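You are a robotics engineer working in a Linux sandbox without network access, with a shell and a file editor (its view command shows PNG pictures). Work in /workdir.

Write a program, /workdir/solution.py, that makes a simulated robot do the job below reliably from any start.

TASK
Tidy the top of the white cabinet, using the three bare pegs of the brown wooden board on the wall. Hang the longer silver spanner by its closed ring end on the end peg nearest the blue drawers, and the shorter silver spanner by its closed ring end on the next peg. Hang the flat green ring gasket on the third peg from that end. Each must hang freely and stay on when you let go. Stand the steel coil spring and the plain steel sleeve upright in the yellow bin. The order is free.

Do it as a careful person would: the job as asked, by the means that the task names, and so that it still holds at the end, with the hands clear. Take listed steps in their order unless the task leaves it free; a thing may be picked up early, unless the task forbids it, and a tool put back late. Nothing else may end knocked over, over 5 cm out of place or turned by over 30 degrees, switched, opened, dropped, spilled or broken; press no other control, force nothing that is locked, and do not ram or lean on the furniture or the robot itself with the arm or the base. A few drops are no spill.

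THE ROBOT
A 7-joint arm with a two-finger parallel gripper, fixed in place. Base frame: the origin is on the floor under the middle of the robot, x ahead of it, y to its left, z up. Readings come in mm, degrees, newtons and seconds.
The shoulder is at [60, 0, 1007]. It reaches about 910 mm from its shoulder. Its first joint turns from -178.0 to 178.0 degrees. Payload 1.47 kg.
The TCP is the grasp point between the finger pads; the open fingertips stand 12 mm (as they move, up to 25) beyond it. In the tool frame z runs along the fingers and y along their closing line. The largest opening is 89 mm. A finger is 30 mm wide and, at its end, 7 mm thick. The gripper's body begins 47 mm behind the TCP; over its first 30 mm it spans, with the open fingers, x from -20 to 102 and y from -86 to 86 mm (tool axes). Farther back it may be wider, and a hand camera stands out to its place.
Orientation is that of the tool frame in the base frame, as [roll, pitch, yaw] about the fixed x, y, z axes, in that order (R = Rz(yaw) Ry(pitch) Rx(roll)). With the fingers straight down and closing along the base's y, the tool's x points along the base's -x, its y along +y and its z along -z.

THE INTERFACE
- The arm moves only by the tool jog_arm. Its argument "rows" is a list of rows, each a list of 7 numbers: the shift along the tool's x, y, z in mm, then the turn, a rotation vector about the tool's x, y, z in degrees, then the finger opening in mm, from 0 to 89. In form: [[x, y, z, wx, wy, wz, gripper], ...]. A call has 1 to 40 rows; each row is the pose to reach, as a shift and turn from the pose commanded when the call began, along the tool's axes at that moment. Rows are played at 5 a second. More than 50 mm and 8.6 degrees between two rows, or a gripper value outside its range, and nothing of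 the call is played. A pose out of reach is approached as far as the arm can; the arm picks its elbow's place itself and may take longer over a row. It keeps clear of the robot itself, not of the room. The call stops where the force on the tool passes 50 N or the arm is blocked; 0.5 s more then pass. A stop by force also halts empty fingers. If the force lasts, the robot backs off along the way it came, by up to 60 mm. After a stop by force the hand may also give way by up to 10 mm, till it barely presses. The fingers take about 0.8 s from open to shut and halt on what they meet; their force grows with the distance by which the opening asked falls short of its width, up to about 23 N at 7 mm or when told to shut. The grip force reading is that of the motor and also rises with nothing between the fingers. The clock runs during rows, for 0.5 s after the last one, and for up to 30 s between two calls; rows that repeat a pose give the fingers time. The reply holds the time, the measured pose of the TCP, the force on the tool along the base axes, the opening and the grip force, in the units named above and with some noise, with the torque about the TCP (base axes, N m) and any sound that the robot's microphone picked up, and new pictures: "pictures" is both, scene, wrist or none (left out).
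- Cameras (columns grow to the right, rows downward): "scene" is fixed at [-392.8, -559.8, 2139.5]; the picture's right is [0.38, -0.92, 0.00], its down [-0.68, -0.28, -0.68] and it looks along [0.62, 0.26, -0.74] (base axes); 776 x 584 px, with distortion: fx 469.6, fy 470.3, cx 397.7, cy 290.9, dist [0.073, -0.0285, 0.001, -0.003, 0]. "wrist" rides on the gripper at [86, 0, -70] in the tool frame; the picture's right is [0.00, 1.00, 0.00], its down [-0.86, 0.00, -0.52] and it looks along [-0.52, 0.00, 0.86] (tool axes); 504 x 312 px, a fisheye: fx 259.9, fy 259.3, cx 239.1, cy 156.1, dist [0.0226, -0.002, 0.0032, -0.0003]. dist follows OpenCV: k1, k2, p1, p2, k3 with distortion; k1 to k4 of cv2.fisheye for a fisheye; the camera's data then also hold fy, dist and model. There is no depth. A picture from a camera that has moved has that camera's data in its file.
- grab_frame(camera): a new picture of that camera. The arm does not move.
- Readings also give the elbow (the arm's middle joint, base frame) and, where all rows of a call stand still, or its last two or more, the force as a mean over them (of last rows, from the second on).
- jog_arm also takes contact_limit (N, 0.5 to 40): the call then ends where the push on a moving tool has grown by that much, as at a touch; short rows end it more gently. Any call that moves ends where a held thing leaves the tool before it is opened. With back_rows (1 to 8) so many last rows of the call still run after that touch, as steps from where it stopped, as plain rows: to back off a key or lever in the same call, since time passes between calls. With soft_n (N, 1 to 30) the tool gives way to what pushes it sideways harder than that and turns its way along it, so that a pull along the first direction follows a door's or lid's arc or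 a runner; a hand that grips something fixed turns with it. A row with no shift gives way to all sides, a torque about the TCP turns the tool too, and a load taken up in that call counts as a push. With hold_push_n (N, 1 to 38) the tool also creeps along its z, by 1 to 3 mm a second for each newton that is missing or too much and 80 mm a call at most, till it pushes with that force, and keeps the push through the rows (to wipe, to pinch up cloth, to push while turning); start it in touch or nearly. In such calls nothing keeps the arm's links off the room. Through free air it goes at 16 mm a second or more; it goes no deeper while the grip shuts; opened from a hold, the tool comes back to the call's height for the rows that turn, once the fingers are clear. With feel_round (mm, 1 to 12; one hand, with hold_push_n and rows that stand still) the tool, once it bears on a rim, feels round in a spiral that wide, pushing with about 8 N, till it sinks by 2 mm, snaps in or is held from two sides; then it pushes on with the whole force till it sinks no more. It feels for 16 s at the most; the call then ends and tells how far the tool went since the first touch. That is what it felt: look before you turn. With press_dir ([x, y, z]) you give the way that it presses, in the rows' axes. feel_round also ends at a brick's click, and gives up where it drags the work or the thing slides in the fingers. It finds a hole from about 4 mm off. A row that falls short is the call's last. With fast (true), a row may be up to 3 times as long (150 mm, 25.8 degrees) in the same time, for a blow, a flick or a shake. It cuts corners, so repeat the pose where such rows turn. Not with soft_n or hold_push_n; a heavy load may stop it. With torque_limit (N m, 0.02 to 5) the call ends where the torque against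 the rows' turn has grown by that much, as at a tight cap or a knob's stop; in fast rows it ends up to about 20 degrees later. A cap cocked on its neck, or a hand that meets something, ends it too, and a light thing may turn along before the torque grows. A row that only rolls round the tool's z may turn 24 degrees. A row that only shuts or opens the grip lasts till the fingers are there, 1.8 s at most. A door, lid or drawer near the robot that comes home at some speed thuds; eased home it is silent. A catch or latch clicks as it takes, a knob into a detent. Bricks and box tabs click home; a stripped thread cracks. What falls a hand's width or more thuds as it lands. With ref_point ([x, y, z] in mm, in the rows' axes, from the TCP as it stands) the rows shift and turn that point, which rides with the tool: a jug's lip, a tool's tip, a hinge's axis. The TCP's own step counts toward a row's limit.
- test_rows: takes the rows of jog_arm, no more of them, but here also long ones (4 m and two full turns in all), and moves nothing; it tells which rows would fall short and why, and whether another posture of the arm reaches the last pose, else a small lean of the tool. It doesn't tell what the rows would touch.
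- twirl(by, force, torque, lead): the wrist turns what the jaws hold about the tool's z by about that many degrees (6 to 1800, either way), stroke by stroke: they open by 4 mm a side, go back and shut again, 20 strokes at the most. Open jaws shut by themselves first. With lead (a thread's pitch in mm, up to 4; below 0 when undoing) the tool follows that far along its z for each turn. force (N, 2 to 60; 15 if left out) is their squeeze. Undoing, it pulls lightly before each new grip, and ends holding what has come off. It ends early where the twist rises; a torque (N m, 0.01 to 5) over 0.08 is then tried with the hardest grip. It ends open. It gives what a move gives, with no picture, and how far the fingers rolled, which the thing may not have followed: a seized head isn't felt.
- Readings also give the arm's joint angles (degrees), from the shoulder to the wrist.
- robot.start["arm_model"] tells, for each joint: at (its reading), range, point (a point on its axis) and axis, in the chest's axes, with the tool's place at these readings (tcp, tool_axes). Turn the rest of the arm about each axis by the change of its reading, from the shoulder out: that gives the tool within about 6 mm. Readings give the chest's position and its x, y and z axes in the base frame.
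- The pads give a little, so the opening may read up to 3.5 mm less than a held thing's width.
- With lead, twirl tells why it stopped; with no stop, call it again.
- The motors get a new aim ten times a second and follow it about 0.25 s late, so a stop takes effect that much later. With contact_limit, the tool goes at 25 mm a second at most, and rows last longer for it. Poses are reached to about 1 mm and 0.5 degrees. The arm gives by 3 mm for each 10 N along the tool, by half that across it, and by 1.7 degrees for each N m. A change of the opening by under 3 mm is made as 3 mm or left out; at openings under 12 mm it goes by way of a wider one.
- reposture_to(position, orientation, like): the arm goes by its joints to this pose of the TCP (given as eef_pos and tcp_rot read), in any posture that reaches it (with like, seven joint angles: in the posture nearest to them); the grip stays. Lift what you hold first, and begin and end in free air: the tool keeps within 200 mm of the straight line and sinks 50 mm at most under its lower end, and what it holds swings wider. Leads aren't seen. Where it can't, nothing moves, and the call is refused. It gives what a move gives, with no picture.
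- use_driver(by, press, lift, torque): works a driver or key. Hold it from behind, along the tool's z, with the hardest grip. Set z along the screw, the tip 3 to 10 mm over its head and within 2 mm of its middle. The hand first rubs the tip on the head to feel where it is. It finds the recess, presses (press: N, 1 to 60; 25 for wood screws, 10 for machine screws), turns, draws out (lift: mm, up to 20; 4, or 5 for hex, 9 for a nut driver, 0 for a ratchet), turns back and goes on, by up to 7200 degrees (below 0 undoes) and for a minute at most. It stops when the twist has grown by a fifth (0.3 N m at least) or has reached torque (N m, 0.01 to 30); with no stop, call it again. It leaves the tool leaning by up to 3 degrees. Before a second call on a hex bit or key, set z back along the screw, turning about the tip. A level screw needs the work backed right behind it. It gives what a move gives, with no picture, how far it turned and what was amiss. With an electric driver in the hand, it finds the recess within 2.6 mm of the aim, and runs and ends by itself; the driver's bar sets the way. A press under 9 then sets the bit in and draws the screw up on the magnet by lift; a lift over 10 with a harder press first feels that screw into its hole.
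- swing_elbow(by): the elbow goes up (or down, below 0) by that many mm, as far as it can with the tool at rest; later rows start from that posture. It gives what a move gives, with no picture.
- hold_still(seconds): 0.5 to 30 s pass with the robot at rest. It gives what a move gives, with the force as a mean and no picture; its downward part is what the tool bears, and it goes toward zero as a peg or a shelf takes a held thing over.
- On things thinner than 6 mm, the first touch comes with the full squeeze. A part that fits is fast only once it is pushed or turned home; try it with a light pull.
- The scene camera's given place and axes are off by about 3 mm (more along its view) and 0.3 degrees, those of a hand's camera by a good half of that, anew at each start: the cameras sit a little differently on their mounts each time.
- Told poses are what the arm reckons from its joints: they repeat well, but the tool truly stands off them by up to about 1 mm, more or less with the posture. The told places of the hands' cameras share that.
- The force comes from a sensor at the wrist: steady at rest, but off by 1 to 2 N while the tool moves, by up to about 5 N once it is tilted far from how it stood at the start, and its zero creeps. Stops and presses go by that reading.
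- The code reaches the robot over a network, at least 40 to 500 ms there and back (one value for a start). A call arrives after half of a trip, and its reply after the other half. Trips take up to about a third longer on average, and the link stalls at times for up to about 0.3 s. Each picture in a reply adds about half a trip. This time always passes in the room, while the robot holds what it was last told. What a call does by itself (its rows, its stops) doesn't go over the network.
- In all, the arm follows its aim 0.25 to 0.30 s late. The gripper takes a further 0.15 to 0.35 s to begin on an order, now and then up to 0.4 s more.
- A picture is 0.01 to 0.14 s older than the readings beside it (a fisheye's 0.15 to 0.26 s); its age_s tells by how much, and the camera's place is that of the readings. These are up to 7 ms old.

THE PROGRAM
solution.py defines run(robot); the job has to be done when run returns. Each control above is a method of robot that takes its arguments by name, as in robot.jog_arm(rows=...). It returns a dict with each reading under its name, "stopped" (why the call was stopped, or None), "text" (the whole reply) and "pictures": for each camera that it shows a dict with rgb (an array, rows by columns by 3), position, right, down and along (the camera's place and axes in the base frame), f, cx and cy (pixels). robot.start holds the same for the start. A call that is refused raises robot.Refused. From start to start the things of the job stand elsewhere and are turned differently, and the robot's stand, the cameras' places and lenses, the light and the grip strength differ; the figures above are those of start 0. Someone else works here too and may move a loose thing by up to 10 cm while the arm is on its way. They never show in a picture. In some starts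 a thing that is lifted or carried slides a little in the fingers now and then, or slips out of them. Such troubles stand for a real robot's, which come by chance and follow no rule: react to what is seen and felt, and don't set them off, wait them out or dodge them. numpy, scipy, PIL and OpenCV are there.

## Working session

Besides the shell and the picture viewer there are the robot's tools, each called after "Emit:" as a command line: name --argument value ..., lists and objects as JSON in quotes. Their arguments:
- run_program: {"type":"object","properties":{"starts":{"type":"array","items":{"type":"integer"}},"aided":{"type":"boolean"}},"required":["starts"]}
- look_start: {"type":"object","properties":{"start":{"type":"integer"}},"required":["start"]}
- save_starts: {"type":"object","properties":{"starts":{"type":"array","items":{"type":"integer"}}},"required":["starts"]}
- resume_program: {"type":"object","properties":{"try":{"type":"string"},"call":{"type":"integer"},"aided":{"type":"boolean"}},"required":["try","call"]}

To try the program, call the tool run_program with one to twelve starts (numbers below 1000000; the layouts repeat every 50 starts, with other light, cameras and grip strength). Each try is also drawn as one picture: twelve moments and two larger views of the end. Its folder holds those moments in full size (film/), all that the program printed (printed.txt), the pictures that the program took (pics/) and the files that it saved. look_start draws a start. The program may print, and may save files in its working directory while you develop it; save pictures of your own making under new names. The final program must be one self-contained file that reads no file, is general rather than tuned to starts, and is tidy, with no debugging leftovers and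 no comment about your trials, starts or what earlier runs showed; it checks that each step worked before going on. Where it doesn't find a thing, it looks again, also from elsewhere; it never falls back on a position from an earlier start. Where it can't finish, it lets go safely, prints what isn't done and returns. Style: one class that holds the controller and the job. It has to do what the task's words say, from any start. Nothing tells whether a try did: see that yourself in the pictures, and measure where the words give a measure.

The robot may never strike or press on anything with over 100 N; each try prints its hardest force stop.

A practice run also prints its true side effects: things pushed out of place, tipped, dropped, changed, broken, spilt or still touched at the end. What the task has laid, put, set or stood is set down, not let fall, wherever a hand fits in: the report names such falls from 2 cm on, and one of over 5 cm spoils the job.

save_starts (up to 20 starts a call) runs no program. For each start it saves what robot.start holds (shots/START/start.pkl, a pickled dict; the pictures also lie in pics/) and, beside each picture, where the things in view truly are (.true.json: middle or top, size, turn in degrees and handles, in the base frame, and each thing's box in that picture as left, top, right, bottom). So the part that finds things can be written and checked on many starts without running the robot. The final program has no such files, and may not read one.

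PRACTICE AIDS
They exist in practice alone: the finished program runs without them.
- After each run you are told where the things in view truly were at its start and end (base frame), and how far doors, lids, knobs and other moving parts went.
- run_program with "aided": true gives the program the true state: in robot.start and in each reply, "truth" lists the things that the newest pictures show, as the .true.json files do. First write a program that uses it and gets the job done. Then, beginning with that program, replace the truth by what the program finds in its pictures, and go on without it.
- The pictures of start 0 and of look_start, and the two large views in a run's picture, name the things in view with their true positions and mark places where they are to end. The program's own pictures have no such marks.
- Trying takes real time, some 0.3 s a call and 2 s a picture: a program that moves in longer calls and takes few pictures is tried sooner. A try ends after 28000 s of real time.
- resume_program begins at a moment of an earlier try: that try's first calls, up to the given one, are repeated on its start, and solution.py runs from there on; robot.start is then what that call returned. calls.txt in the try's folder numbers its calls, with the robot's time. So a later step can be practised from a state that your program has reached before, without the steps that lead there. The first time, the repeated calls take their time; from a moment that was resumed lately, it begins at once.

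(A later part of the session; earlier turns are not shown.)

```bash
cd /workdir && cat src/e_plan.py src/f_job.py
```

```text
    # ---------------------------------------------------------------- choosing holds and places

    @staticmethod
    def thing_balls(thing):
        """Balls that fill a thing, in its own frame."""
        if thing.kind == "upright":
            ring = heading(np.arange(0, 360, 30))
            levels = [(thing.foot, 4)] + [(thing.outer, z) for z in np.linspace(14, thing.height - 4, 5)]
            return np.vstack([np.column_stack([(radius - 4) * ring + UP * z, np.full(12, 4.5)])
                              for radius, z in levels])
        ring = np.column_stack([(thing.outer - 3) * heading(np.arange(0, 360, 15)) + UP * 3, np.full(24, 4)])
        if thing.kind == "gasket":
            return ring
        return np.vstack([ring, ring - (thing.span, 0, 0, 0), capsule((0, 0, 3), (-thing.span, 0, 3), 8)])

    def hold_of(self, thing, offset, frame, opening, cost=0.0, final=True):
        """A hold is the tool's pose in a thing's frame. A final one also serves to put the thing away."""
        balls = placed(self.thing_balls(thing), -offset @ frame, frame.T)
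        return Record(offset=offset, frame=frame, opening=opening, balls=balls, cost=cost, final=final)

    def holds(self, thing):
        """The ways to hold a thing."""
        found = []

        def add(spot, azimuth, tilt, on_pad, opening, cost, final):
            frame = leaning(azimuth, tilt)
            found.append(self.hold_of(thing, spot - frame @ on_pad, frame, opening, cost, final))

        if thing.kind == "upright":
            for tilt, (below_top, on_pad, cost) in product((12, 22, 29, 35, 40, 45, 50, 56, 65), UPRIGHT_HOLDS):
                add(UP * (thing.height - below_top), 0, tilt, on_pad, thing.width + 18, cost + tilt / 8, True)
            return found
        opening = thing.width + 16
        tip, corner = (0, 0, fingertip(opening)), (-15, 0, fingertip(opening))
        if thing.kind == "gasket":
            for side, tilt in product((-1, 1), (0, 12, 24)):
                add(Y * side * (thing.inner + thing.outer - 3) / 2, 0, tilt, corner if tilt else tip, opening,
                    0.3 * tilt, tilt == 0)
            return found
        add(-X * thing.hold, 0, 0, tip, opening, 0, True)
        for off, azimuth, tilt in product((0, -20, 20), (0, 180), (0, 10, 20, 30, 40)):
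            add(-X * (thing.balance + off), azimuth, tilt, corner if tilt else tip, opening,
                0.3 * tilt + abs(off) / 5, False)
        return found

    def placings(self, thing, at, yaws, merit=0.0):
        """A thing's frames at a spot, with their merits. A round thing can be taken as turned in any way."""
        radial = bearing(at - self.base_at - self.base_axes @ self.pivots[0])
        if thing.kind == "upright":
            return [(at, turn(UP, radial + off), merit - abs(off) / 30) for off in yaws]
        return [(at, turn(UP, yaw), merit) for yaw in yaws]

    def resting(self, thing, at, yaw):
        yaws = {"upright": (0, -10, 10, -20, 20, -30, 30, -40, 40, -55, 55), "gasket": range(0, 360, 30),
                "spanner": [yaw]}
        return self.placings(thing, at, yaws[thing.kind])

    def bin_placings(self, thing):
        """Places in the bin, with the less merit the more they take from what is still to go in."""
        axes, other = turn(UP, self.bin.yaw), self.spring if thing is self.sleeve else self.sleeve
        spots = np.array([self.bin.at + axes @ (along, across, BIN.wall)
                          for along, across in product((-58, -30, 0, 30, 58), (-28, 0, 28))])
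        placings = [self.placings(thing, at, (0, -15, 15, -30, 30, -45, 45)) for at in spots]
        if other.done:
            return sum(placings, [])
        hopes = np.zeros(len(spots))
        for hold in self.holds(other):
            for option in self.options(other, hold, sum(placings, []), 2):
                spot = np.argmin(np.linalg.norm(spots - option.at, axis=1))
                hopes[spot] = max(hopes[spot], option.hope)
        found = []
        for at, turned in zip(spots, placings):
            left = hopes - 0.6 * np.maximum(85 - np.linalg.norm(spots - at, axis=1), 0)
            found += [(at, frame, merit + left.max() - hopes.max()) for at, frame, merit in turned]
        return found

    def options(self, thing, hold, placings, slack):
        """The tool's poses for a hold at these placings, best first, with the merit that each may hope for."""
        below_top = self.obstacles([thing.name, "top"])
        prisms = self.obstacles([thing.name]) if thing.kind == "upright" else below_top
        checks = (hand_balls(hold.opening), prisms), (hold.balls - (0, 0, 0, slack), below_top)
        found = []
        for at, axes, merit in placings:
            pose = at + axes @ hold.offset, axes @ hold.frame
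            stretch = np.linalg.norm(self.wrist(pose)) - REACH
            if stretch < 0:
                found.append(Record(thing=thing, hold=hold, at=at, axes=axes, pose=pose, checks=checks,
                                    merit=merit - hold.cost, hope=GOOD_GAP - 3 - 0.25 * max(stretch + 25, 0)))
        for balls, prisms in checks:
            for option, gap in zip(found, self.hand_gap([o.pose for o in found], balls, prisms) if found else ()):
                option.gap = min(gap, getattr(option, "gap", GOOD_GAP))
            found = [option for option in found if option.gap >= LEAST_GAP]
        for option in found:
            option.hope += option.merit + 2 * option.gap
        return sorted(found, key=lambda option: -option.hope)

    def way_out(self, option):
        """The roomiest path up and back from an option's pose into the open, told from its far end, and its gap."""
        at, frame = option.pose
        back = -option.axes[:, 0] if option.thing.kind == "upright" else -X
        shifts = np.array([[UP * up + back * away for away in range(0, 241, 12)] for up in range(10, 101, 10)])
        poses = [(at + shift, frame) for shift in shifts.reshape(-1, 3)]
        gap = np.min([self.hand_gap(poses, *check) for check in option.checks], 0).reshape(shifts.shape[:2])
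        toll = np.where(gap < LEAST_GAP, np.inf, np.maximum(2 * GOOD_GAP - gap, 0) ** 3 / 100 + 1)
        toll += (shifts @ back) * (100 - shifts[..., 2]) / 20000
        cost, before = {(0, 0): toll[0, 0]}, {}
        for cell in list(np.ndindex(toll.shape))[1:]:
            near = [(cell[0] - up, cell[1] - away) for up, away in ((1, 1), (1, 0), (0, 1))]
            before[cell] = min(near, key=lambda other: cost.get(other, np.inf))
            cost[cell] = cost.get(before[cell], np.inf) + toll[cell]
        cells = [min((cell for cell in cost if cell[0] == len(toll) - 1), key=lambda cell: cost[cell] + 5 * toll[cell])]
        if np.isinf(cost[cells[0]]):
            return None, 0
        while cells[-1] in before:
            cells.append(before[cells[-1]])
        points = np.array([at + shifts[cell] for cell in cells] + [at])
        corners = [True, *(np.abs(np.diff(points, 2, axis=0)).sum(1) > 1), True]
        return [(point, frame) for point in points[corners]], min(option.gap, *(gap[cell] for cell in cells))

    def best_way(self, options, tries=5):
        """The best of the options, with its path and the posture to start it from; None if none has both."""
        best = None
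        for count, option in enumerate(options[:4 * tries]):
            if best and (option.hope - 1 < best.merit or count >= tries):
                break
            path, gap = self.way_out(option)
            if not path or best and option.hope - 1 - 2 * (option.gap - gap) < best.merit:
                continue
            posture = self.best_posture(path, option.checks[0][1])
            if posture and (not best or option.merit + 2 * gap + posture.merit > best.merit):
                best = Record(**{**vars(option), "path": path, "joints": posture.joints,
                                 "merit": option.merit + 2 * gap + posture.merit})
        return best

    def ways_to_take(self, thing, hold):
        return self.options(thing, hold, self.resting(thing, thing.at, thing.yaw), 6)

    def way_to_thread(self, thing, hold, starts=None):
        """The way that takes a held ring over its peg's lip, round the bend and along the shank.

        The tighter the ring is, the more it leans to the lip.
        """
        ring, axes = (UP * thing.height / 2 - hold.offset) @ hold.frame, hold.frame.T @ leaning(0, 0)
        tip, prisms = self.tips[thing.peg], self.obstacles([("peg", thing.peg), thing.name])
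        bend, low = tip + LIP_WAY * PEG_LIP, UP * max(thing.inner - 16, 0)
        best = None
        for rank, pitch in enumerate((24, 20, 16) if thing.inner < 10 else (20, 14, 8, 3)):
            course = ((tip - LIP_WAY * 24, pitch), (tip - LIP_WAY * 9, pitch), (bend + UP * 0.5, pitch),
                      (bend + Y * 12, pitch), (bend + Y * 30, 3))
            frames = [facing_board(angle) @ axes.T for _, angle in course]
            path = [(at - low - frame @ ring, frame) for (at, _), frame in zip(course, frames)]
            posture = self.best_posture(path if starts is None else [self.pose] + path, prisms, starts)
            if posture and (not best or 2 * GOOD_GAP + posture.merit - 1.5 * rank > best.merit):
                best = Record(path=path, joints=posture.joints, merit=2 * GOOD_GAP + posture.merit - 1.5 * rank)
            if best and best.merit > 3 * GOOD_GAP - 6:
                break
        return best

    def way_to_park(self, thing, hold, final_hold, source):
        """The way to set a thing down in the open, where it can be taken anew by the final hold."""
        placings = []
        for x, y in product(range(-140, 141, 40), range(-1120, -639, 40)):
            at = np.array([x, y, TOP])
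            if thing.kind == "spanner":
                turned = self.placings(thing, at, [yaw for yaw in thing.yaw + np.arange(-90, 91, 30)
                                                   if on_top(at - thing.span * heading(yaw))])
            else:
                turned = self.placings(thing, at, (0, -30, 30, -60, 60))
            placings += [(at, axes, merit - np.linalg.norm(at - source) / 60) for at, axes, merit in turned]
        again = {id(option.axes): option for option in self.options(thing, final_hold, placings, -15)
                 if option.gap == GOOD_GAP}
        options = [option for option in self.options(thing, hold, placings, -15) if id(option.axes) in again]
        ways = []
        for option in options[:40]:
            both = self.best_way([option]), self.best_way([again[id(option.axes)]])
            if all(both):
                ways.append((min(both[0].merit + hold.cost, both[1].merit + final_hold.cost), both[0]))
                if ways[-1][0] > EASY or len(ways) > 10:
                    break
        return max(ways, key=lambda entry: entry[0])[1] if ways else None

    def plan(self, thing):
        """How to take a thing: by a final hold if that is roomy enough, or else to park it first. None if it can't."""
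        holds = self.holds(thing)
        placings = self.bin_placings(thing) if thing.kind == "upright" else None
        options = {}
        for number, hold in enumerate(holds):
            options["take", number] = self.ways_to_take(thing, hold)
            options["finish", number] = placings and self.options(thing, hold, placings, 2)

        def hope(step, number):
            if step == "finish" and not placings:
                return 3 * GOOD_GAP if holds[number].final else -np.inf
            return options[step, number][0].hope if options[step, number] else -np.inf

        @cache
        def merit(step, number):
            if step == "finish" and not placings:
                way = self.way_to_thread(thing, holds[number])
            else:
                way = self.best_way(options[step, number])
            return way.merit if way else -np.inf

        def best(*steps):
            most, chosen = -np.inf, None
            for hoped, number in sorted(((min(hope(step, n) for step in steps), n) for n in range(len(holds))),
                                        reverse=True):
                if hoped - 2 > most and all(merit(step, number) > most for step in steps):
                    most, chosen = min(merit(step, number) for step in steps), holds[number]
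            return most, chosen

        direct, hold = best("take", "finish")
        if direct < EASY:
            (taking, first), (finishing, final) = best("take"), best("finish")
            staged = min(taking, finishing) - PARKING_COST
            if staged > direct and self.way_to_park(thing, first, final, thing.at):
                return Record(thing=thing, hold=first, later=final, merit=staged)
        return Record(thing=thing, hold=hold, later=None, merit=direct) if hold else None

    def next_plan(self, things):
        """The plan for the first thing that is easy to do, or else the best one."""
        plans = []
        for thing in things:
            plans.append(self.plan(thing))
            if plans[-1] and plans[-1].merit > EASY - 6 * (thing.kind != "upright"):
                return plans[-1]
        return max(filter(None, plans), key=lambda plan: plan.merit, default=None)

    # ---------------------------------------------------------------- taking and setting down

    def renewed_path(self, way, at, axes):
        """The path of a way once its place has been seen anew, checked from where the arm stands."""
        for option in self.options(way.thing, way.hold, [(at, axes, 0)], 6):
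            path = self.way_out(option)[0]
            if (path and min(self.hand_gap(in_steps([self.pose, path[0]], 10, 8), *check).min()
                             for check in option.checks) >= LEAST_GAP
                    and self.best_posture([self.pose] + path, option.checks[0][1], self.joints[None])):
                return path
        return [(point + at - way.at, frame) for point, frame in way.path]

    def go_in(self, path, heights, watch):
        """Follows a path down to each of some heights above its end, and calls watch there. The way back is noted."""
        steps = in_steps([self.pose] + path, 10, 8)
        self.way_back = [self.pose] + steps
        for height in heights:
            count = next(n for n, (at, _) in enumerate(steps, 1) if at[2] < path[-1][0][2] + height + 5)
            if self.jog(steps[:count], feel=8):
                self.stale = True
                raise Setback("the hand touched something on its way in")
            steps = steps[count - 1:]
            watch()

    def back_out(self):
        """Takes the noted way back into the open, from the part of it where the hand is."""
        if self.way_back:
            nearest = np.argmin([np.linalg.norm(at - self.pose[0]) for at, _ in self.way_back])
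            self.jog(self.way_back[:max(nearest, 1)][::-1])
            self.way_back = []

    def take(self, plan):
        """Picks a thing up by the planned hold and lifts it into the open."""
        thing, hold = plan.thing, plan.hold
        way = self.best_way(self.ways_to_take(thing, hold))

        def axes():
            return turn(UP, thing.yaw) if thing.kind == "spanner" else way.axes

        self.travel(way.joints)
        self.grip(hold.opening)
        self.see_again(thing)
        self.go_in(self.renewed_path(way, thing.at, axes()), (50, 10), lambda: self.see_again(thing))
        at, frame = thing.at + axes() @ hold.offset, axes() @ hold.frame
        if thing.kind == "upright":
            if self.jog([(at, frame)], feel=6):
                raise Setback(f"the fingers touched something beside the {thing.name}")
        else:
            self.jog([(at + UP * 8, frame)])
            if not self.jog([(at - UP * 5, frame)], step=2.5, feel=4) or self.pose[0][2] > at[2] + 3.5:
                raise Setback(f"the fingertips did not meet the top beside the {thing.name}")
        width = self.grip(0, press=6 * (thing.kind != "upright"))
        if abs(width - thing.width) > 5:
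            self.grip(hold.opening)
            raise Setback(f"the fingers shut to {width:.0f} mm at the {thing.name}")
        self.load = Record(thing=thing, hold=hold, first_hold=hold, later=plan.later, width=width,
                           source=(thing.at, axes(), 0), tries=0)
        thing.at = None
        self.back_out()
        if thing.kind != "upright" and not plan.later:
            self.see_load(self.look(at_load=True))

    def set_down(self, way, watch):
        """Lowers the load till the surface bears it, lets go and draws back."""
        thing, (at, frame) = way.thing, way.path[-1]
        self.travel(way.joints)
        watch()
        self.go_in(way.path, (20,), watch)
        if not self.jog([(at + UP * 10, frame), (at - UP * 12, frame)], step=2.5, feel=3):
            raise Setback(f"the {thing.name} met nothing where it was to stand")
        self.load = None
        thing.at, thing.yaw = way.at, bearing(way.axes[:, 0])
        self.grip(way.hold.opening)
        self.back_out()

    def park(self):
        """Sets the load down in the open, or else where it was taken from."""
        thing, hold, source = self.load.thing, self.load.hold, self.load.source
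        way = (self.way_to_park(thing, hold, self.load.later or self.load.first_hold, source[0])
               or self.best_way(self.options(thing, hold, [source], 6)))
        if not way:
            raise Setback(f"no free spot was found for the {thing.name}")
        self.set_down(way, lambda: None)
        self.see_again(thing, 25)

    def stand_in_bin(self):
        thing = self.load.thing
        way = self.bin.at is not None and self.best_way(self.options(thing, self.load.hold, self.bin_placings(thing), 2))
        if not way:
            raise Setback(f"no clear way leads into the bin with the {thing.name}")
        self.set_down(way, lambda: self.see_again(self.bin, 12))
        thing.done = True
        self.confirm([thing])

    # ---------------------------------------------------------------- hanging

    def aim_at_peg(self, with_tip):
        """The path that threads the load from here, by how its ring and the peg's tip are seen to lie."""
        thing, view = self.load.thing, self.look(at_load=True)
        if not self.see_load(view):
            raise Setback(f"the ring of the {thing.name} is not seen in the hand")
        if with_tip:
            self.see_tip(view, thing.peg)
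        way = self.way_to_thread(thing, self.load.hold, self.joints[None])
        if not way:
            raise Setback(f"the arm can't thread the {thing.name} from where it stands")
        return way.path

    def hang(self):
        """Threads the load's ring onto its peg, lowers it till the peg bears it, lets go and draws back."""
        thing = self.load.thing
        way = self.way_to_thread(thing, self.load.hold)
        if not way:
            raise Setback(f"the arm can't bring the {thing.name} to its peg")
        self.travel(way.joints)
        self.settle(self.aim_at_peg(False)[0])
        path = self.aim_at_peg(True)
        self.way_back = path[:1] + in_steps(path, 4, 8)
        self.settle(path[1])
        if self.jog(path[2:], step=4, feel=5):
            raise Setback(f"the {thing.name} caught on its peg")
        if not self.shift(-UP * (min(thing.inner, 16) + 2), step=2, feel=2):
            raise Setback(f"the peg did not bear the {thing.name}")
        hold, self.load, self.way_back = self.load.hold, None, []
        thing.at, thing.done = self.tips[thing.peg] + (0, 45, -11 - thing.inner), True
        self.grip(hold.opening)
        self.shift(-Y * 110, step=20)
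        self.confirm([thing])

    # ---------------------------------------------------------------- the job

    def put_away(self):
        self.load.tries += 1
        if self.load.later or self.load.tries > 3:
            self.park()
        elif self.load.thing.kind == "upright":
            self.stand_in_bin()
        else:
            self.hang()

    def take_next(self):
        left = [thing for thing in self.things if not thing.done]
        plan = self.next_plan([thing for thing in left if thing.at is not None
                               and (thing.kind != "upright" or self.bin.at is not None)])
        if not plan:
            raise Setback(f"the {left[0].name} is " + ("not found" if left[0].at is None else "out of the hand's reach"))
        self.take(plan)

    def tidy(self):
        """Works till all is seen to be done, and tells whether it was. After a setback the top is surveyed anew."""
        setbacks = 0
        for _ in range(60):
            try:
                self.back_out()
                if self.stale:
                    self.survey()
                if self.load:
                    self.put_away()
                elif not all(thing.done for thing in self.things):
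                    self.take_next()
                else:
                    self.confirm(self.things)
                    return True
            except Setback as setback:
                print(f"Setback: {setback}.")
                self.stale = self.stale or not self.load
                setbacks += 1
                if setbacks == MOST_SETBACKS:
                    break
        return False

    def let_go(self):
        """Brings the hand into the open and sets down what it holds."""
        for _ in range(3):
            try:
                self.back_out()
                if self.load:
                    self.park()
            except Setback as setback:
                print(f"Setback: {setback}.")

    def run(self):
        try:
            self.find_room()
            finished = self.tidy()
        except Setback as setback:
            print(f"Setback: {setback}.")
            finished = False
        self.let_go()
        for thing in self.things:
            if not thing.done:
                print(f"Not done: the {thing.name} is not " + ("in the bin." if thing.kind == "upright" else "on its peg."))
        print("All is done." if finished else "The job could not be seen through.")


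def run(robot):
    Tidier(robot).run()
```

```bash
cd /workdir && cat dev/traced.py dev/data.py dev/showlog.py dev/off.py dev/feas.py dev/two.sh solution.py; ls runs
```

```text
"""Runs the real program and logs; truth, if given, is only logged and compared."""
import sys,os,time,pickle,traceback; sys.path.insert(0,'/workdir/dev')
os.environ['OMP_NUM_THREADS']='1'
from off import *
from lib import room_of
np.set_printoptions(precision=1,suppress=True,linewidth=200)
def stack(): return '>'.join(f.name for f in traceback.extract_stack() if f.filename.endswith('main.py') and f.name not in('run','tidy','call','put_away','take_next','<lambda>','<genexpr>','<listcomp>'))
class Proxy:
    def __init__(s,robot,t): s._r,s._t=robot,t
    def __getattr__(s,n): return getattr(s._r,n)
    def grab_frame(s,**kw):
        r=s._r.grab_frame(**kw); s._t.keep(r); return r
class Traced(Tidier):
    def __init__(s,robot):
        s.log=[('start',robot.start,None)]; s.out=open('calls.log','w'); s.truth={}; s.first={}; super().__init__(Proxy(robot,s))
        s.room=room_of(robot.start['truth']) if 'truth' in robot.start else None
    def note(s,*a): print(*a,file=s.out,flush=True)
    def call(s,control,**kw):
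        t0=time.time()
        try: return super().call(control,**kw)
        except s.robot.Refused as e: s.note('REFUSED',str(e)[:100]); raise
        finally:
            r=s.reading; s.log.append((stack(),r,s.state()))
            if control!='hold_still' or r['stopped']: s.note(len(s.log)-1,stack(),control[:3],len(kw.get('rows',())),'t',r['time'],'at',s.pose[0],'q',np.round(r['joint angles']).astype(int),'F',r['force'],'w',r['gripper_width'],r['stopped'] or '',r.get('sound') or '','real %.1f'%(time.time()-t0))
    def keep(s,r):
        s.log.append((stack(),{**s.reading,**r},s.state())); s.note(len(s.log)-1,stack(),list(r['pictures']))
        for k,n in NAMES.items():
            for x in r.get('truth',[]):
                if x['name']==n:
                    old=s.truth.get(k); s.truth[k]=x
                    if old and not (s.load and s.load.thing is getattr(s,k)) and not s.first.pop(k,0) and np.linalg.norm(np.subtract(old['centre'],x['centre']))>8: s.note('   TRUTH moved',k,old['centre'],x['centre'],'tilt',x['tilt'])
        if s.load: s.first[[k for k in NAMES if getattr(s,k) is s.load.thing][0]]=1
    def state(s): return dict(base_at=s.base_at.copy(),base_axes=s.base_axes.copy(),mount=s.mount.copy(),clutter=list(s.clutter),load=s.load and (s.load.thing.name,s.load.hold.offset,s.load.hold.frame),things={x.name:(None if x.at is None else np.array(x.at),x.yaw) for x in s.things+[s.bin]})
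    def fit(s,*a,**k):
        v,sc=super().fit(*a,**k); st=stack()
        if 'locate' not in st: s.note('   fit',st,'%.2f'%sc,v)
        return v,sc
    def locate(s,th,views,*a):
        f=super().locate(th,views,*a); k=[k for k in NAMES if getattr(s,k) is th][0]
        err=''
        if k in s.truth: T=true_pose(s,k,s.truth[k]); err=f'err {f.at-T[0]}'+(f' {(f.yaw-T[1]+180)%360-180:.1f}' if th.kind in('spanner','bin') else '')
        s.note('   locate',stack(),k,len(views),'%.2f'%f.score,f.at,'%.0f'%f.yaw,err); return f
    def take(s,p):
        s.note('PLAN',p.thing.name,'tilt %.0f'%np.degrees(np.arccos(min(1,-p.hold.frame[2,2]))),'cost %.0f'%p.hold.cost,'merit %.0f'%p.merit,'park' if p.later else ''); super().take(p)
    def save(s): pickle.dump(s.log,open('log.pkl','wb'))
import main
def run(robot,cls=Traced):
    s=cls(robot); t0=time.time()
    def say(*a): print(*a,f'[{len(s.log)}]'); s.note('SAY',*a)
    main.print=say
    try: s.run()
    finally: s.save(); print('real %.0fs robot %.0fs calls %d'%(time.time()-t0,s.reading['time'],len(s.log)))
import sys,glob,pickle; sys.path.insert(0,'/workdir/dev')
from off import *
from lib import room_of
from mont import mont
def runs(*nums): return [d for n in nums for d in sorted(glob.glob(f'/workdir/runs/{n:03d}_start*'),key=lambda d:int(d.split('start')[1]))]
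def load(d):
    log=pickle.load(open(d+'/log.pkl','rb')); t=Tidier(Record(start=log[0][1])); set_room(t,*room_of(log[0][1]['truth'])); return t,log
def truths(t,r): return {k:true_pose(t,k,x) for k,n in NAMES.items() for x in r.get('truth',[]) if x['name']==n}
def getview(t,entry,cam='wrist',load=None):
    t.reading=entry[1]; t.load=load; return t.view(entry[1]['pictures'][cam])
def draw(t,view,outline,at,axes,s=2,im=None,col=(0,0,255),gain=1):
    if im is None:
        im=cv2.resize(np.clip(view.rgb[...,::-1]*float(gain),0,255).astype(np.uint8),None,fx=s,fy=s,interpolation=cv2.INTER_CUBIC)
        m=cv2.resize((view.depth<1e5).astype(np.uint8),None,fx=s,fy=s,interpolation=cv2.INTER_NEAREST)
        cv2.drawContours(im,cv2.findContours(m,cv2.RETR_LIST,cv2.CHAIN_APPROX_SIMPLE)[0],-1,(255,128,0),1)
    eye,cam=t.camera(view)
    if axes is None: axes=UP
    if axes.ndim==1: axes=aim(axes,at-eye+1e-6)
    for look,sm in outline:
        P=at+sm[:,0]@axes.T; ok=(((P-eye)*(sm[:,2]@axes.T)).sum(1)<=0)&(((P-eye)*(sm[:,3]@axes.T)).sum(1)>=0)
        u,v=pixels(view,(P[ok]-eye)@cam)
        for a,b in zip(u,v):
            if abs(a)<2000 and abs(b)<2000: cv2.circle(im,(int(((a+.5)*s-.5)*16),int(((b+.5)*s-.5)*16)),16,col,-1,cv2.LINE_AA,4)
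    return im
def restore(t,st):
    t.base_at,t.base_axes,t.mount,t.clutter=st['base_at'],st['base_axes'],st['mount'],st['clutter']; by={x.name:x for x in t.things+[t.bin]}
    for k,(a,y) in st['things'].items(): by[k].at,by[k].yaw=a,y
    return by
def pics(log,cam='wrist'): return [(i,e) for i,e in enumerate(log) if i and cam in e[1].get('pictures',{})]
def rectified(t,v,at,axes,xr,yr,z,s=5):
    xs=np.arange(*xr,1/s); ys=np.arange(*yr,1/s); P=np.stack(np.meshgrid(xs,ys,[z]),-1)[:,:,0]@axes.T+at; eye,cam=t.camera(v)
    u,w=pixels(v,(P-eye)@cam); return cv2.remap(v.rgb[...,::-1].copy(),u.astype(np.float32),w.astype(np.float32),cv2.INTER_CUBIC)
import sys,pickle,cv2; sys.path.insert(0,'/workdir/dev')
from mont import mont
import glob
def L(run):
    run=str(run); a,*b=run.split('_')
    return pickle.load(open(glob.glob(f'/workdir/runs/{int(a):03d}_start{b[0] if b else "*"}')[0]+'/log.pkl','rb'))
if __name__=='__main__':
    log=L(sys.argv[1]); lo,hi=int(sys.argv[2]),int(sys.argv[3]); pat=sys.argv[4] if len(sys.argv)>4 else ''
    ims=[]
    for k,(tag,r,st) in enumerate(log):
        if lo<=k<=hi and 'wrist' in r.get('pictures',{}) and pat in tag:
            im=r['pictures']['wrist']['rgb'][...,::-1].copy(); cv2.putText(im,f'{k} {tag[:30]}',(5,305),0,0.45,(0,255,255),1); ims.append(im)
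    mont(ims,3 if len(ims)<13 else 4,'/tmp/m.png',1)
import sys,time,pickle,json,warnings; warnings.simplefilter('ignore')
sys.path.insert(0,'/workdir/dev')
import numpy as np, glob
from ov import load as load_shot
np.set_printoptions(precision=0,suppress=True,linewidth=200)
def source(): return ''.join(open(f).read() for f in sorted(glob.glob('/workdir/src/[a-z]_*.py')))
open('/workdir/dev/main.py','w').write(source())
from main import *
NAMES={'long':'twenty-two millimeter ring spanner','short':'fourteen millimeter ring spanner','gasket':'ring gasket','sleeve':'sleeve for shrinking','spring':'seal spring','bin':'yellow parts bin'}
def set_room(t,O,W):
    t.base_axes=W.T.copy(); t.base_at=-W.T@(O+W[:,1]*40)
def true_pose(t,key,th):
    c=t.base_at+t.base_axes@np.array(th['centre']); yaw=th['yaw']+bearing(t.base_axes[:,0]); z=th['foot_top_z'][0]
    c[2]=z
    if key=='long': yaw+=180; c=c+heading(yaw)*123.3
    if key=='short': yaw+=180; c=c+heading(yaw)*83.7
    if key=='bin': yaw-=90; c=c+heading(yaw)*4
    return c,(yaw+180)%360-180
def make(i):
    st,T,O,W=load_shot(i)
    t=Tidier(Record(start=st)); set_room(t,O,W)
    for k,n in NAMES.items():
        th=getattr(t,k); th.at,th.yaw=true_pose(t,k,T[n])
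    t.stale=False
    return t
import sys; sys.path.insert(0,'/workdir/dev')
from off import *
def tl(h): return int(round(np.degrees(np.arccos(min(1,-h.frame[2,2])))))
for i in map(int,sys.argv[1:]):
    t=make(i); t0=time.time(); s=f'{i:2d} '
    for n in range(12):
        todo=[x for x in t.things if not x.done]
        if not todo: break
        p=t.next_plan(todo)
        if not p: s+=f' NOPLAN {[x.name for x in todo]}'; break
        th=p.thing; w=t.best_way(t.ways_to_take(th,p.hold))
        s+=f' {th.name.split()[-1][:3] if th.kind!="spanner" else th.name[:4]} t{tl(p.hold)}'+(f'h{p.hold.cost-tl(p.hold)/8:.0f}' if th.kind=='upright' else '')+f' {w.merit:.0f}'
        if p.later:
            w=t.way_to_park(th,p.hold,p.later,th.at); th.at=w.at; th.yaw=bearing(w.axes[:,0]); s+=f' PARK{w.merit:.0f}|'
        else:
            w=t.best_way(t.options(th,p.hold,t.bin_placings(th),2)) if th.kind=='upright' else t.way_to_thread(th,p.hold); s+=f'/{w.merit:.0f}|'; th.done=True
            th.at=w.at if th.kind=='upright' else t.tips[th.peg]+(0,45,-20)
    print(s,f'{time.time()-t0:.0f}s',flush=True)
export OMP_NUM_THREADS=1; cd /workdir; python dev/$1.py 0 $2 $3 > /tmp/a.txt 2>&1 & sleep 2; python dev/$1.py 1 $2 $3 > /tmp/b.txt 2>&1; wait; cat /tmp/a.txt /tmp/b.txt
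import sys; sys.path.insert(0,'/workdir/dev')
from traced import run
003_start3
004_start3
005_start3
006_start3
007_start3
008_start3
009_start3
010_start3
011_start3
012_start3
013_start0
013_start19
013_start4
013_start8
014_start51
014_start52
014_start55
014_start56
014_start57
014_start59
014_start60
014_start61
014_start62
014_start63
014_start64
014_start65
015_start1
015_start2
016_start10
016_start11
016_start12
016_start13
016_start14
016_start5
016_start6
016_start7
016_start8
016_start9
```

```bash
cd /workdir && sed -n '60,400p' runs/016_start5/calls.log | cut -c1-210 | head -170
```

```text
   fit hang>confirm>seen_done 0.49 [-41.1  -0.4   0.2   0.5]
PLAN shorter spanner tilt 0 cost 0 merit 37 
59 take>travel>sweep rep 0 t 108.1 at [-210.3 -141.3 1070.8] q [ 42  -4   8 120  66  62 -18] F [-1.1, -0.3, -0.2] w 38.9   real 3.8
60 take>travel>sweep>sweep rep 0 t 110.9 at [ -20.6 -420.7 1052.8] q [-11 -16  22 124  41  69  64] F [-1.0, 0.1, -0.2] w 38.9   real 3.9
61 take>travel>sweep>sweep rep 0 t 113.4 at [ -68.9 -754.8 1024.5] q [-62 -28  35 128  16  75 146] F [-0.2, -0.1, -0.5] w 38.9   real 4.2
62 take>grip jog 4 t 115.1 at [ -68.8 -754.3 1024.5] q [-62 -28  35 128  16  75 146] F [-0.2, 0.0, -0.2] w 31.9   real 2.3
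64 take>see_again>look ['wrist']
   locate take>see_again short 1 0.65 [-135.7 -754.7  900. ] 180 err [0.1 0.5 0. ] 0.0
65 take>go_in>jog jog 6 t 119.5 at [ -67.3 -754.4  979.2] q [-61 -26  37 135  17  68 146] F [-0.4, 0.0, 0.0] w 31.9   real 4.6
67 take>go_in>see_again>look ['wrist']
   locate take>go_in>see_again short 1 0.62 [-135.7 -754.5  900. ] 180 err [0.1 0.7 0. ] 0.0
68 take>go_in>jog jog 6 t 123.7 at [ -67.7 -754.6  933.8] q [-61 -23  39 140  17  59 147] F [-0.3, -0.1, -0.1] w 31.9   real 4.6
70 take>go_in>see_again>look ['wrist']
   locate take>go_in>see_again short 1 0.58 [-135.3 -754.9  900. ] 180 err [0.5 0.3 0. ] 0.1
71 take>jog jog 1 t 126.2 at [ -67.5 -754.8  932.1] q [-62 -23  40 140  16  59 147] F [-0.2, -0.3, 0.2] w 31.9   real 1.5
72 take>jog jog 6 t 128.0 at [ -67.3 -755.   924.9] q [-61 -22  40 141  17  58 147] F [-0.2, 0.0, 0.6] w 31.9 stopped in row 6: the force on the tool changed by as much as was asked; the commanded pose now lies
73 take>grip jog 8 t 131.1 at [ -66.5 -755.3  925. ] q [-61 -22  40 141  17  57 147] F [0.2, -0.1, 7.1] w 15.1   real 5.7
74 take>back_out>jog jog 12 t 134.2 at [ -69.  -754.  1022.4] q [-60 -27  34 129  15  75 147] F [-0.1, -0.2, -0.9] w 15.1   real 6.1
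76 take>look ['wrist']
   fit take>see_load 0.57 [0.9 0.  0.9 0.1]
77 hang>travel>sweep>sweep rep 0 t 138.3 at [  27.6 -485.4 1180.5] q [-15 -24  22 114  27  64  72] F [0.0, 0.3, -1.3] w 15.1   real 5.5
78 hang>travel>sweep>sweep rep 0 t 140.7 at [-100.  -240.8 1368.5] q [ 28 -21  10  99  41  54  -3] F [-0.8, 0.1, -1.3] w 15.1   real 5.0
79 hang>travel>sweep rep 0 t 142.6 at [-130.2 -150.7 1378.4] q [ 55 -10  -7  90  48  53 -55] F [-1.0, 0.0, -1.1] w 15.1   real 4.3
81 hang>aim_at_peg>look ['wrist']
   fit hang>aim_at_peg>see_load 0.53 [-1.5 -0.2  1.9  1.2]
82 hang>settle>jog jog 1 t 145.1 at [-129.7 -150.2 1380.9] q [ 55  -9  -6  88  46  54 -53] F [-1.2, -0.1, -1.0] w 15.1   real 2.3
84 hang>aim_at_peg>look ['wrist']
   fit hang>aim_at_peg>see_load 0.54 [-1.7  0.   1.8  0.9]
   fit hang>aim_at_peg>see_tip 0.38 [-129.8  -85.1 1415.6]
85 hang>settle>jog jog 1 t 147.6 at [-129.6 -139.4 1372.8] q [ 56  -8  -6  89  48  52 -54] F [-1.0, -0.3, -0.9] w 15.1   real 2.1
86 hang>settle>jog jog 1 t 148.5 at [-129.4 -139.7 1370.2] q [ 56  -8  -6  89  48  52 -54] F [-0.8, 0.1, -0.7] w 15.1   real 2.0
87 hang>jog jog 23 t 153.9 at [-129.7  -66.  1335.3] q [ 60  -3  -3  97  89  32 -92] F [-0.7, -0.2, -0.8] w 15.1   real 10.1
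88 hang>shift>jog jog 6 t 155.7 at [-129.6  -66.1 1330.1] q [ 60  -3  -3  98  90  32 -93] F [-0.8, -0.2, 0.3] w 15.1 stopped in row 6: the force on the tool changed by as much as was asked; the commanded pose n
89 hang>grip jog 4 t 157.7 at [-129.5  -66.2 1330.1] q [ 60  -3  -3  98  90  32 -93] F [-0.8, -0.1, 0.2] w 31.6   real 2.7
90 hang>shift>jog jog 6 t 159.6 at [-129.2 -175.9 1329.5] q [ 56 -20  -7 114  87  41 -93] F [-0.6, 0.3, 0.2] w 31.6   real 1.8
92 hang>confirm>look ['wrist']
   fit hang>confirm>seen_done 0.62 [-38.5   0.   -2.5   0.2]
PLAN ring gasket tilt 0 cost 0 merit 37 
93 take>travel>sweep rep 0 t 163.8 at [ -37.8 -265.3 1092.1] q [ 26 -11   5 122  56  51 -60] F [-0.8, 0.3, -0.1] w 31.6   real 3.7
94 take>travel>sweep rep 0 t 166.6 at [ -19.8 -842.  1023.3] q [-30  -6   3 114   0  72 -28] F [0.0, 0.0, 0.1] w 31.6   real 3.4
95 take>grip jog 4 t 169.3 at [ -20.1 -843.2 1023.9] q [-30  -6   2 114   0  72 -28] F [0.4, -0.3, -0.2] w 43.6   real 2.5
97 take>see_again>look ['wrist']
   locate take>see_again gasket 1 0.59 [ -19.8 -884.2  900. ] 0 err [0.2 0.9 0. ]
98 take>go_in>jog jog 6 t 173.8 at [ -20.  -843.1  972.6] q [-30  -4   2 121   0  64 -28] F [0.0, -0.1, 0.2] w 43.6   real 4.0
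100 take>go_in>see_again>look ['wrist']
   locate take>go_in>see_again gasket 1 0.60 [ -20.1 -884.4  900. ] 0 err [-0.2  0.7  0. ]
101 take>go_in>jog jog 5 t 177.9 at [ -19.7 -842.9  933.5] q [-30  -3   2 126   0  56 -28] F [0.4, -0.2, 0.2] w 43.6   real 4.0
103 take>go_in>see_again>look ['wrist']
   locate take>go_in>see_again gasket 1 0.64 [ -20.1 -884.4  900. ] 0 err [-0.2  0.7  0. ]
104 take>jog jog 1 t 180.4 at [ -20.3 -844.1  931.3] q [-30  -2   2 126   0  57 -28] F [0.0, -0.3, 0.2] w 43.6   real 1.2
105 take>jog jog 6 t 182.2 at [ -19.4 -843.5  923.8] q [-30  -2   2 126   0  56 -28] F [0.1, 0.1, 0.8] w 43.6 stopped in row 6: the force on the tool changed by as much as was asked; the commanded pose now lies
106 take>grip jog 8 t 185.4 at [ -18.3 -843.6  925.1] q [-30  -2   2 126   0  55 -28] F [-0.3, 0.3, 7.2] w 25.9   real 5.1
107 take>back_out>jog jog 11 t 186.8 at [ -21.  -842.7  963. ] q [-30  -4   2 122   0  62 -28] F [0.3, -0.1, -0.2] w 0.0 stopped in row 5: the held thing left the tool; the commanded pose is now the measured on
SAY Setback: the ring gasket left the fingers.
108 back_out>jog jog 7 t 188.9 at [ -19.9 -843.  1023.7] q [-29  -6   1 114   0  72 -28] F [0.3, 0.0, -0.4] w 0.0   real 3.6
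109 survey>grip jog 4 t 191.7 at [ -20.2 -843.6 1023.8] q [-29  -6   1 114   0  72 -28] F [0.2, -0.2, -0.3] w 88.8   real 3.4
110 survey>look_down>face>travel>sweep>sweep rep 0 t 193.1 at [ -27.5 -776.  1108.4] q [-19 -24  -2 121   3  69 -23] F [0.3, 0.0, -0.2] w 88.8   real 2.0
111 survey>look_down>face>travel>sweep>sweep rep 0 t 194.4 at [ -57.6 -713.3 1176.4] q [-10 -42  -5 128   5  65 -18] F [0.1, 0.3, -0.4] w 88.8   real 1.8
113 survey>look_down>look ['wrist']
   TRUTH moved gasket [454.0, -250.0, 901.0] [427.0, -263.0, 901.0] tilt 0
114 survey>look_down>face>travel>sweep>sweep rep 0 t 197.7 at [ -36.  -760.6 1141.7] q [  2 -46 -10 144 -37  46  30] F [0.8, 0.2, -0.1] w 88.8   real 3.0
115 survey>look_down>face>travel>sweep>sweep rep 0 t 199.6 at [ -12.5 -663.2 1101.7] q [ 14 -51 -14 159 -80  26  80] F [0.8, 0.0, -0.4] w 88.8   real 3.2
117 survey>look_down>look ['wrist']
118 survey>look_down>face>travel>sweep rep 0 t 203.8 at [  -8.4 -889.7 1054.6] q [-20 -26 -12 146  -1  18 -10] F [0.8, 0.1, -0.3] w 88.8   real 4.1
119 survey>look_down>face>travel>sweep rep 0 t 206.5 at [ -28.4 -910.5 1096.4] q [ -50  -30    8  145   90   30 -100] F [0.8, 0.2, -0.3] w 88.8   real 2.6
121 survey>look_down>look ['wrist']
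122 survey>look_down>face>travel>sweep rep 0 t 209.7 at [  -27.2 -1033.1  1116.1] q [-92 -20  42 129  89  24 -86] F [1.0, 0.2, -0.3] w 88.8   real 2.8
124 survey>look_down>look ['wrist']
125 survey>look_down>face>travel>sweep rep 0 t 212.9 at [-113.6 -950.3 1159.2] q [-87 -38  22 132  52  59 -63] F [0.4, 0.2, -0.9] w 88.8   real 2.3
127 survey>look_down>look ['wrist']
   locate survey>search bin 5 0.62 [   26.2 -1185.6   900. ] 19 err [-0.8  0.4  0. ] -0.0
   locate survey>search gasket 5 0.63 [ -48.  -896.5  900. ] 0 err [-0.2  1.8  0. ]
   locate survey>search sleeve 5 0.51 [ 221.8 -737.8  900. ] 0 err [-0.4  1.6  0. ]
   locate survey>search spring 5 0.39 [ 221.5 -864.   900. ] 0 err [1.3 1.3 0. ]
PLAN ring gasket tilt 0 cost 0 merit 39 
128 take>travel>sweep rep 0 t 222.0 at [ -47.6 -937.8 1023.3] q [-49  -1  10 108   0  72 -40] F [0.1, -0.4, -0.1] w 88.8   real 8.9
129 take>grip jog 4 t 224.5 at [ -47.9 -937.8 1023.4] q [-49  -1  10 108   0  72 -40] F [0.1, -0.4, -0.3] w 43.9   real 3.1
131 take>see_again>look ['wrist']
   locate take>see_again gasket 1 0.62 [ -47.6 -897.4  900. ] 0 err [0.2 0.9 0. ]
132 take>go_in>jog jog 6 t 228.9 at [ -47.9 -938.1  973.5] q [-49   1   9 114  -1  65 -39] F [0.5, -0.6, -0.2] w 43.9   real 3.2
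134 take>go_in>see_again>look ['wrist']
   locate take>go_in>see_again gasket 1 0.63 [ -47.4 -897.2  900. ] 0 err [0.4 1.1 0. ]
135 take>go_in>jog jog 5 t 233.0 at [ -47.9 -938.3  932.6] q [-48   3   9 119   0  58 -40] F [0.1, -0.3, -0.3] w 43.9   real 4.3
137 take>go_in>see_again>look ['wrist']
   locate take>go_in>see_again gasket 1 0.58 [ -47.6 -897.4  900. ] 0 err [0.2 0.9 0. ]
138 take>jog jog 1 t 235.4 at [ -47.6 -938.3  930.9] q [-48   3   9 119   0  57 -39] F [0.2, -0.4, -0.3] w 43.9   real 1.2
139 take>jog jog 5 t 237.2 at [ -47.9 -938.3  923.8] q [-48   4   9 120  -1  56 -39] F [0.1, -0.3, 0.3] w 43.9 stopped in row 5: the force on the tool changed by as much as was asked; the commanded pose now lie
140 take>grip jog 8 t 240.1 at [ -45.8 -938.5  925.1] q [-48   4   9 119  -1  57 -39] F [0.6, -0.1, 4.8] w 25.9   real 5.2
141 take>back_out>jog jog 11 t 243.1 at [ -48.6 -938.  1019.9] q [-47  -1   8 109   0  72 -40] F [0.1, -0.5, -0.9] w 25.9   real 5.3
143 take>look ['wrist']
   fit take>see_load 0.53 [ 0.4 -1.4  1.9 -0.4]
144 hang>travel>sweep rep 0 t 247.1 at [ -12.1 -803.4 1033.8] q [-39  -4  14 109   4  80 -30] F [0.1, -0.7, -0.5] w 25.9   real 5.1
145 hang>travel>sweep rep 0 t 248.2 at [ -66.2 -762.4  988. ] q [-40  -4  11 117  14  87 -35] F [-0.1, -0.8, -0.9] w 25.9   real 2.7
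146 hang>travel>sweep>sweep rep 0 t 249.8 at [ -63.5 -676.6 1137.8] q [  2 -22  -7 111  -1  92 -37] F [0.4, -0.5, -1.1] w 25.9   real 3.2
147 hang>travel>sweep>sweep rep 0 t 251.5 at [ -95.3 -650.9 1243. ] q [ 41 -40 -25 104 -14  96 -42] F [0.0, -0.3, -0.9] w 25.9   real 3.7
148 hang>travel>sweep rep 0 t 254.6 at [-218.  -125.  1425.6] q [ 41 -14  16  90  49  47 -47] F [-0.4, -0.1, -1.1] w 25.9   real 6.8
150 hang>aim_at_peg>look ['wrist']
   fit hang>aim_at_peg>see_load 0.54 [ 1.1 -0.1  1.4  0.8]
151 hang>settle>jog jog 1 t 257.8 at [-219.2 -124.1 1425.3] q [ 40 -14  16  89  48  48 -46] F [-0.7, -0.4, -0.8] w 25.9   real 2.9
153 hang>aim_at_peg>look ['wrist']
   fit hang>aim_at_peg>see_load 0.56 [1.7 0.1 1.6 0.8]
   fit hang>aim_at_peg>see_tip 0.40 [-260.5  -85.1 1415.1]
154 hang>settle>jog jog 1 t 260.3 at [-219.9 -114.  1414.1] q [ 41 -13  17  90  48  46 -47] F [-0.5, -0.2, -0.8] w 25.9   real 2.6
155 hang>jog jog 17 t 264.4 at [-218.6  -63.4 1384.8] q [ 49 -10  17  98  81  24 -79] F [-0.6, -0.7, -0.8] w 25.9   real 8.4
156 hang>shift>jog jog 9 t 266.8 at [-218.4  -63.6 1373. ] q [ 50 -10  17 100  84  23 -83] F [-0.3, -0.6, -0.1] w 25.9 stopped in row 9: the force on the tool changed by as much as was asked; the commanded pose
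157 hang>grip jog 4 t 269.0 at [-219.2  -63.2 1372.9] q [ 50 -10  17 100  84  23 -82] F [-0.5, -0.4, -0.2] w 43.6   real 2.9
158 hang>shift>jog jog 6 t 270.9 at [-218.8 -173.  1372.5] q [ 47 -29   8 117  85  35 -82] F [-0.4, -0.4, -0.5] w 43.6   real 2.4
160 hang>confirm>look ['wrist']
   fit hang>confirm>seen_done 0.44 [-44.9   0.8  -3.5   2.8]
PLAN sleeve tilt 35 cost 7 merit 30 
161 take>travel>sweep rep 0 t 275.6 at [-114.5 -230.7 1108.8] q [ 33 -20   7 132  68  46 -57] F [-0.5, -0.5, -0.3] w 43.6   real 3.7
162 take>travel>sweep rep 0 t 278.6 at [  49.5 -709.  1070.2] q [ -9 -25   0 139   0  32   0] F [0.3, 0.1, -0.5] w 43.6   real 4.1
163 take>grip jog 4 t 280.5 at [  49.6 -709.2 1070.6] q [ -9 -26   0 139   0  32   0] F [0.5, 0.0, -0.4] w 59.5   real 2.2
165 take>see_again>look ['wrist']
   locate take>see_again sleeve 1 0.46 [ 222.5 -738.3  900. ] 0 err [0.3 1.  0. ]
166 take>go_in>jog jog 13 t 287.6 at [ 139.7 -724.7 1024.2] q [ -9  -5   0 128   0  22   0] F [0.5, -0.1, -0.2] w 59.5   real 5.9
168 take>go_in>see_again>look ['wrist']
   locate take>go_in>see_again sleeve 1 0.57 [ 222.3 -738.7  900. ] 0 err [0.1 0.6 0. ]
169 take>go_in>jog jog 8 t 293.1 at [ 192.4 -733.6  981.4] q [ -9   8   0 120   0  17   0] F [0.3, -0.4, -0.4] w 59.5   real 4.4
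171 take>go_in>see_again>look ['wrist']
   locate take>go_in>see_again sleeve 1 0.46 [ 221.9 -739.1  900. ] 0 err [-0.2  0.2  0. ]
172 take>jog jog 1 t 296.3 at [ 215.3 -738.   970.7] q [ -9  13   0 115   0  17   0] F [0.6, -0.3, -0.3] w 59.5   real 3.0
173 take>grip jog 4 t 298.4 at [ 215.1 -738.2  970.8] q [ -9  13   0 115   0  17   0] F [0.7, -0.4, -0.2] w 43.9   real 4.4
174 take>back_out>jog jog 24 t 302.1 at [ 100.3 -718.8 1030. ] q [ -9 -13   0 135   0  23   0] F [0.7, -0.3, -0.5] w 27.6 stopped in row 16: the held thing left the tool; the commanded pose is now the measured 
SAY Setback: the sleeve left the fingers.
175 back_out>jog jog 9 t 304.8 at [  49.6 -709.2 1070.3] q [ -9 -26   0 139   0  31   0] F [0.4, -0.5, -0.4] w 0.0   real 5.6
176 survey>grip jog 4 t 307.3 at [  49.5 -709.2 1070. ] q [ -9 -26   0 139   0  31   0] F [0.4, -0.5, -0.5] w 88.8   real 6.7
177 survey>look_down>face>travel>sweep rep 0 t 308.5 at [  23.9 -745.5 1050.8] q [ -8 -26  -6 139  -1  37 -10] F [0.5, -0.6, -0.6] w 88.8   real 3.0
178 survey>look_down>face>travel>sweep>sweep rep 0 t 309.7 at [ -17.5 -738.2 1119.4] q [ -4 -39 -10 139  -3  46 -10] F [0.4, -0.2, 0.0] w 88.8   real 4.2
179 survey>look_down>face>travel>sweep>sweep rep 0 t 310.9 at [ -70.2 -736.6 1169.5] q [  2 -52 -16 138  -6  55 -10] F [0.5, -0.2, -0.5] w 88.8   real 2.8
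181 survey>look_down>look ['wrist']
   TRUTH moved sleeve [697.0, -104.0, 935.0] [614.0, -24.0, 924.0] tilt 94
182 survey>look_down>face>travel>sweep>sweep rep 0 t 314.5 at [ -14.7 -703.4 1154. ] q [ -3 -47  -9 145  10  35 -21] F [0.5, -0.1, -0.5] w 88.8   real 6.8
183 survey>look_down>face>travel>sweep>sweep rep 0 t 315.8 at [  14.5 -719.  1124.8] q [ -7 -42  -3 153  26  14 -32] F [0.6, -0.1, -0.7] w 88.8   real 3.8
185 survey>look_down>look ['wrist']
186 survey>look_down>face>travel>sweep rep 0 t 318.5 at [  37.9 -750.1 1056.8] q [ -8 -29  -4 151  36   9 -36] F [0.5, 0.0, -0.6] w 88.8   real 3.5
187 survey>look_down>face>travel>sweep rep 0 t 320.3 at [  -7.2 -902.4 1112.2] q [-50 -29  14 142  77  23 -81] F [0.5, -0.3, -0.6] w 88.8   real 4.5
189 survey>look_down>look ['wrist']
190 survey>look_down>face>travel>sweep rep 0 t 323.5 at [  -24.6 -1034.8  1126.5] q [-83 -17  34 128  73  22 -73] F [1.0, -0.4, -0.5] w 88.8   real 4.3
192 survey>look_down>look ['wrist']
193 survey>look_down>face>travel>sweep rep 0 t 327.1 at [ -90.5 -936.8 1171.7] q [-47 -32   0 127  12  50 -21] F [0.8, -0.5, -0.3] w 88.8   real 8.2
195 survey>look_down>look ['wrist']
   locate survey>search bin 5 0.61 [   26.9 -1185.1   900. ] 19 err [0.1 0.6 0. ] 0.4
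   locate survey>search sleeve 5 0.23 [ 132.8 -676.5  900. ] 0 err [ -6.3 -17.4  12. ]
196 survey>search>look_down>face>travel>sweep rep 0 t 336.2 at [   7.7 -908.5 1184.3] q [-15 -28 -15 130 -17  28   8] F [0.8, -0.5, -0.3] w 88.8   real 17.1
197 survey>search>look_down>face>travel>sweep rep 0 t 338.3 at [  46.2 -673.7 1034.8] q [ 45 -42 -52 149 -79  22  54] F [0.5, -0.4, -0.7] w 88.8   real 4.9
199 survey>search>look_down>look ['wrist']
   locate survey>search sleeve 6 0.22 [ 129.5 -671.8  900. ] 0 err [ -9.6 -12.7  12. ]
200 survey>search>look_down>face>travel>sweep rep 0 t 343.0 at [  38.3 -711.  1073.1] q [ 40 -47 -53 146 -16  24 -28] F [0.3, 0.0, -1.1] w 88.8   real 8.4
202 survey>search>look_down>look ['wrist']
   locate survey>search sleeve 7 0.22 [ 129.2 -675.   900. ] 0 err [ -9.8 -15.9  12. ]
   locate survey>search spring 7 0.38 [ 221.  -864.5  900. ] 0 err [0.9 0.6 0. ]
PLAN coil spring tilt 35 cost 4 merit 32 
203 take>travel>sweep rep 0 t 348.7 at [  39.3 -836.2 1053. ] q [-17 -20  -5 138 -20  26  -5] F [0.6, -0.4, -0.5] w 88.8   real 11.3
204 take>travel>sweep rep 0 t 350.0 at [  81.6 -814.5 1039. ] q [-19 -12  -1 132  -1  25   0] F [0.5, -0.7, -0.7] w 88.8   real 2.7
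205 take>grip jog 4 t 352.4 at [  81.5 -814.4 1038.9] q [-19 -12  -1 133  -1  25   0] F [0.5, -0.5, -0.6] w 61.9   real 4.9
207 take>see_again>look ['wrist']
   locate take>see_again spring 1 0.41 [ 221.2 -865.1  900. ] 0 err [ 1.1 -0.   0. ]
208 take>go_in>jog jog 13 t 359.2 at [ 167.8 -845.7  991.2] q [-18   8  -1 118   0  19   0] F [0.6, -0.2, -0.6] w 61.9   real 12.6
210 take>go_in>see_again>look ['wrist']
   locate take>go_in>see_again spring 1 0.35 [ 222.1 -863.8  900. ] 0 err [2.1 1.3 0. ]
211 take>go_in>jog jog 8 t 364.4 at [ 217.4 -863.2  949. ] q [-19  21  -1 108   1  16  -1] F [0.9, -0.3, -0.6] w 61.9   real 8.5
213 take>go_in>see_again>look ['wrist']
   locate take>go_in>see_again spring 1 0.33 [ 218.6 -864.3  900. ] 0 err [-1.5  0.7  0. ]
214 take>jog jog 1 t 367.1 at [ 214.3 -862.9  938.3] q [-19  21   0 110   2  14  -2] F [0.8, -0.3, -0.4] w 61.9   real 4.4
215 take>grip jog 4 t 369.2 at [ 213.9 -863.   938.7] q [-19  21   0 110   2  14  -2] F [0.6, -0.2, -0.8] w 43.2   real 5.4
216 take>back_out>jog jog 21 t 374.1 at [  81.9 -814.2 1038.9] q [-18 -12  -1 132  -2  25   2] F [0.7, -0.3, -1.5] w 43.2   real 17.8
217 stand_in_bin>set_down>travel>sweep rep 0 t 376.6 at [  11.1 -956.6 1071.3] q [-27 -12 -11 127   7  32  14] F [0.8, -0.4, -1.4] w 43.2   real 7.7
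218 stand_in_bin>set_down>travel>sweep rep 0 t 378.0 at [   33.9 -1059.1  1069.4] q [-29   4 -15 108   4  36  16] F [-3.5, -2.9, -4.7] w 25.6 the held thing left the tool; the commanded pose is now the measured
SAY Setback: the coil spring left the fingers.
```

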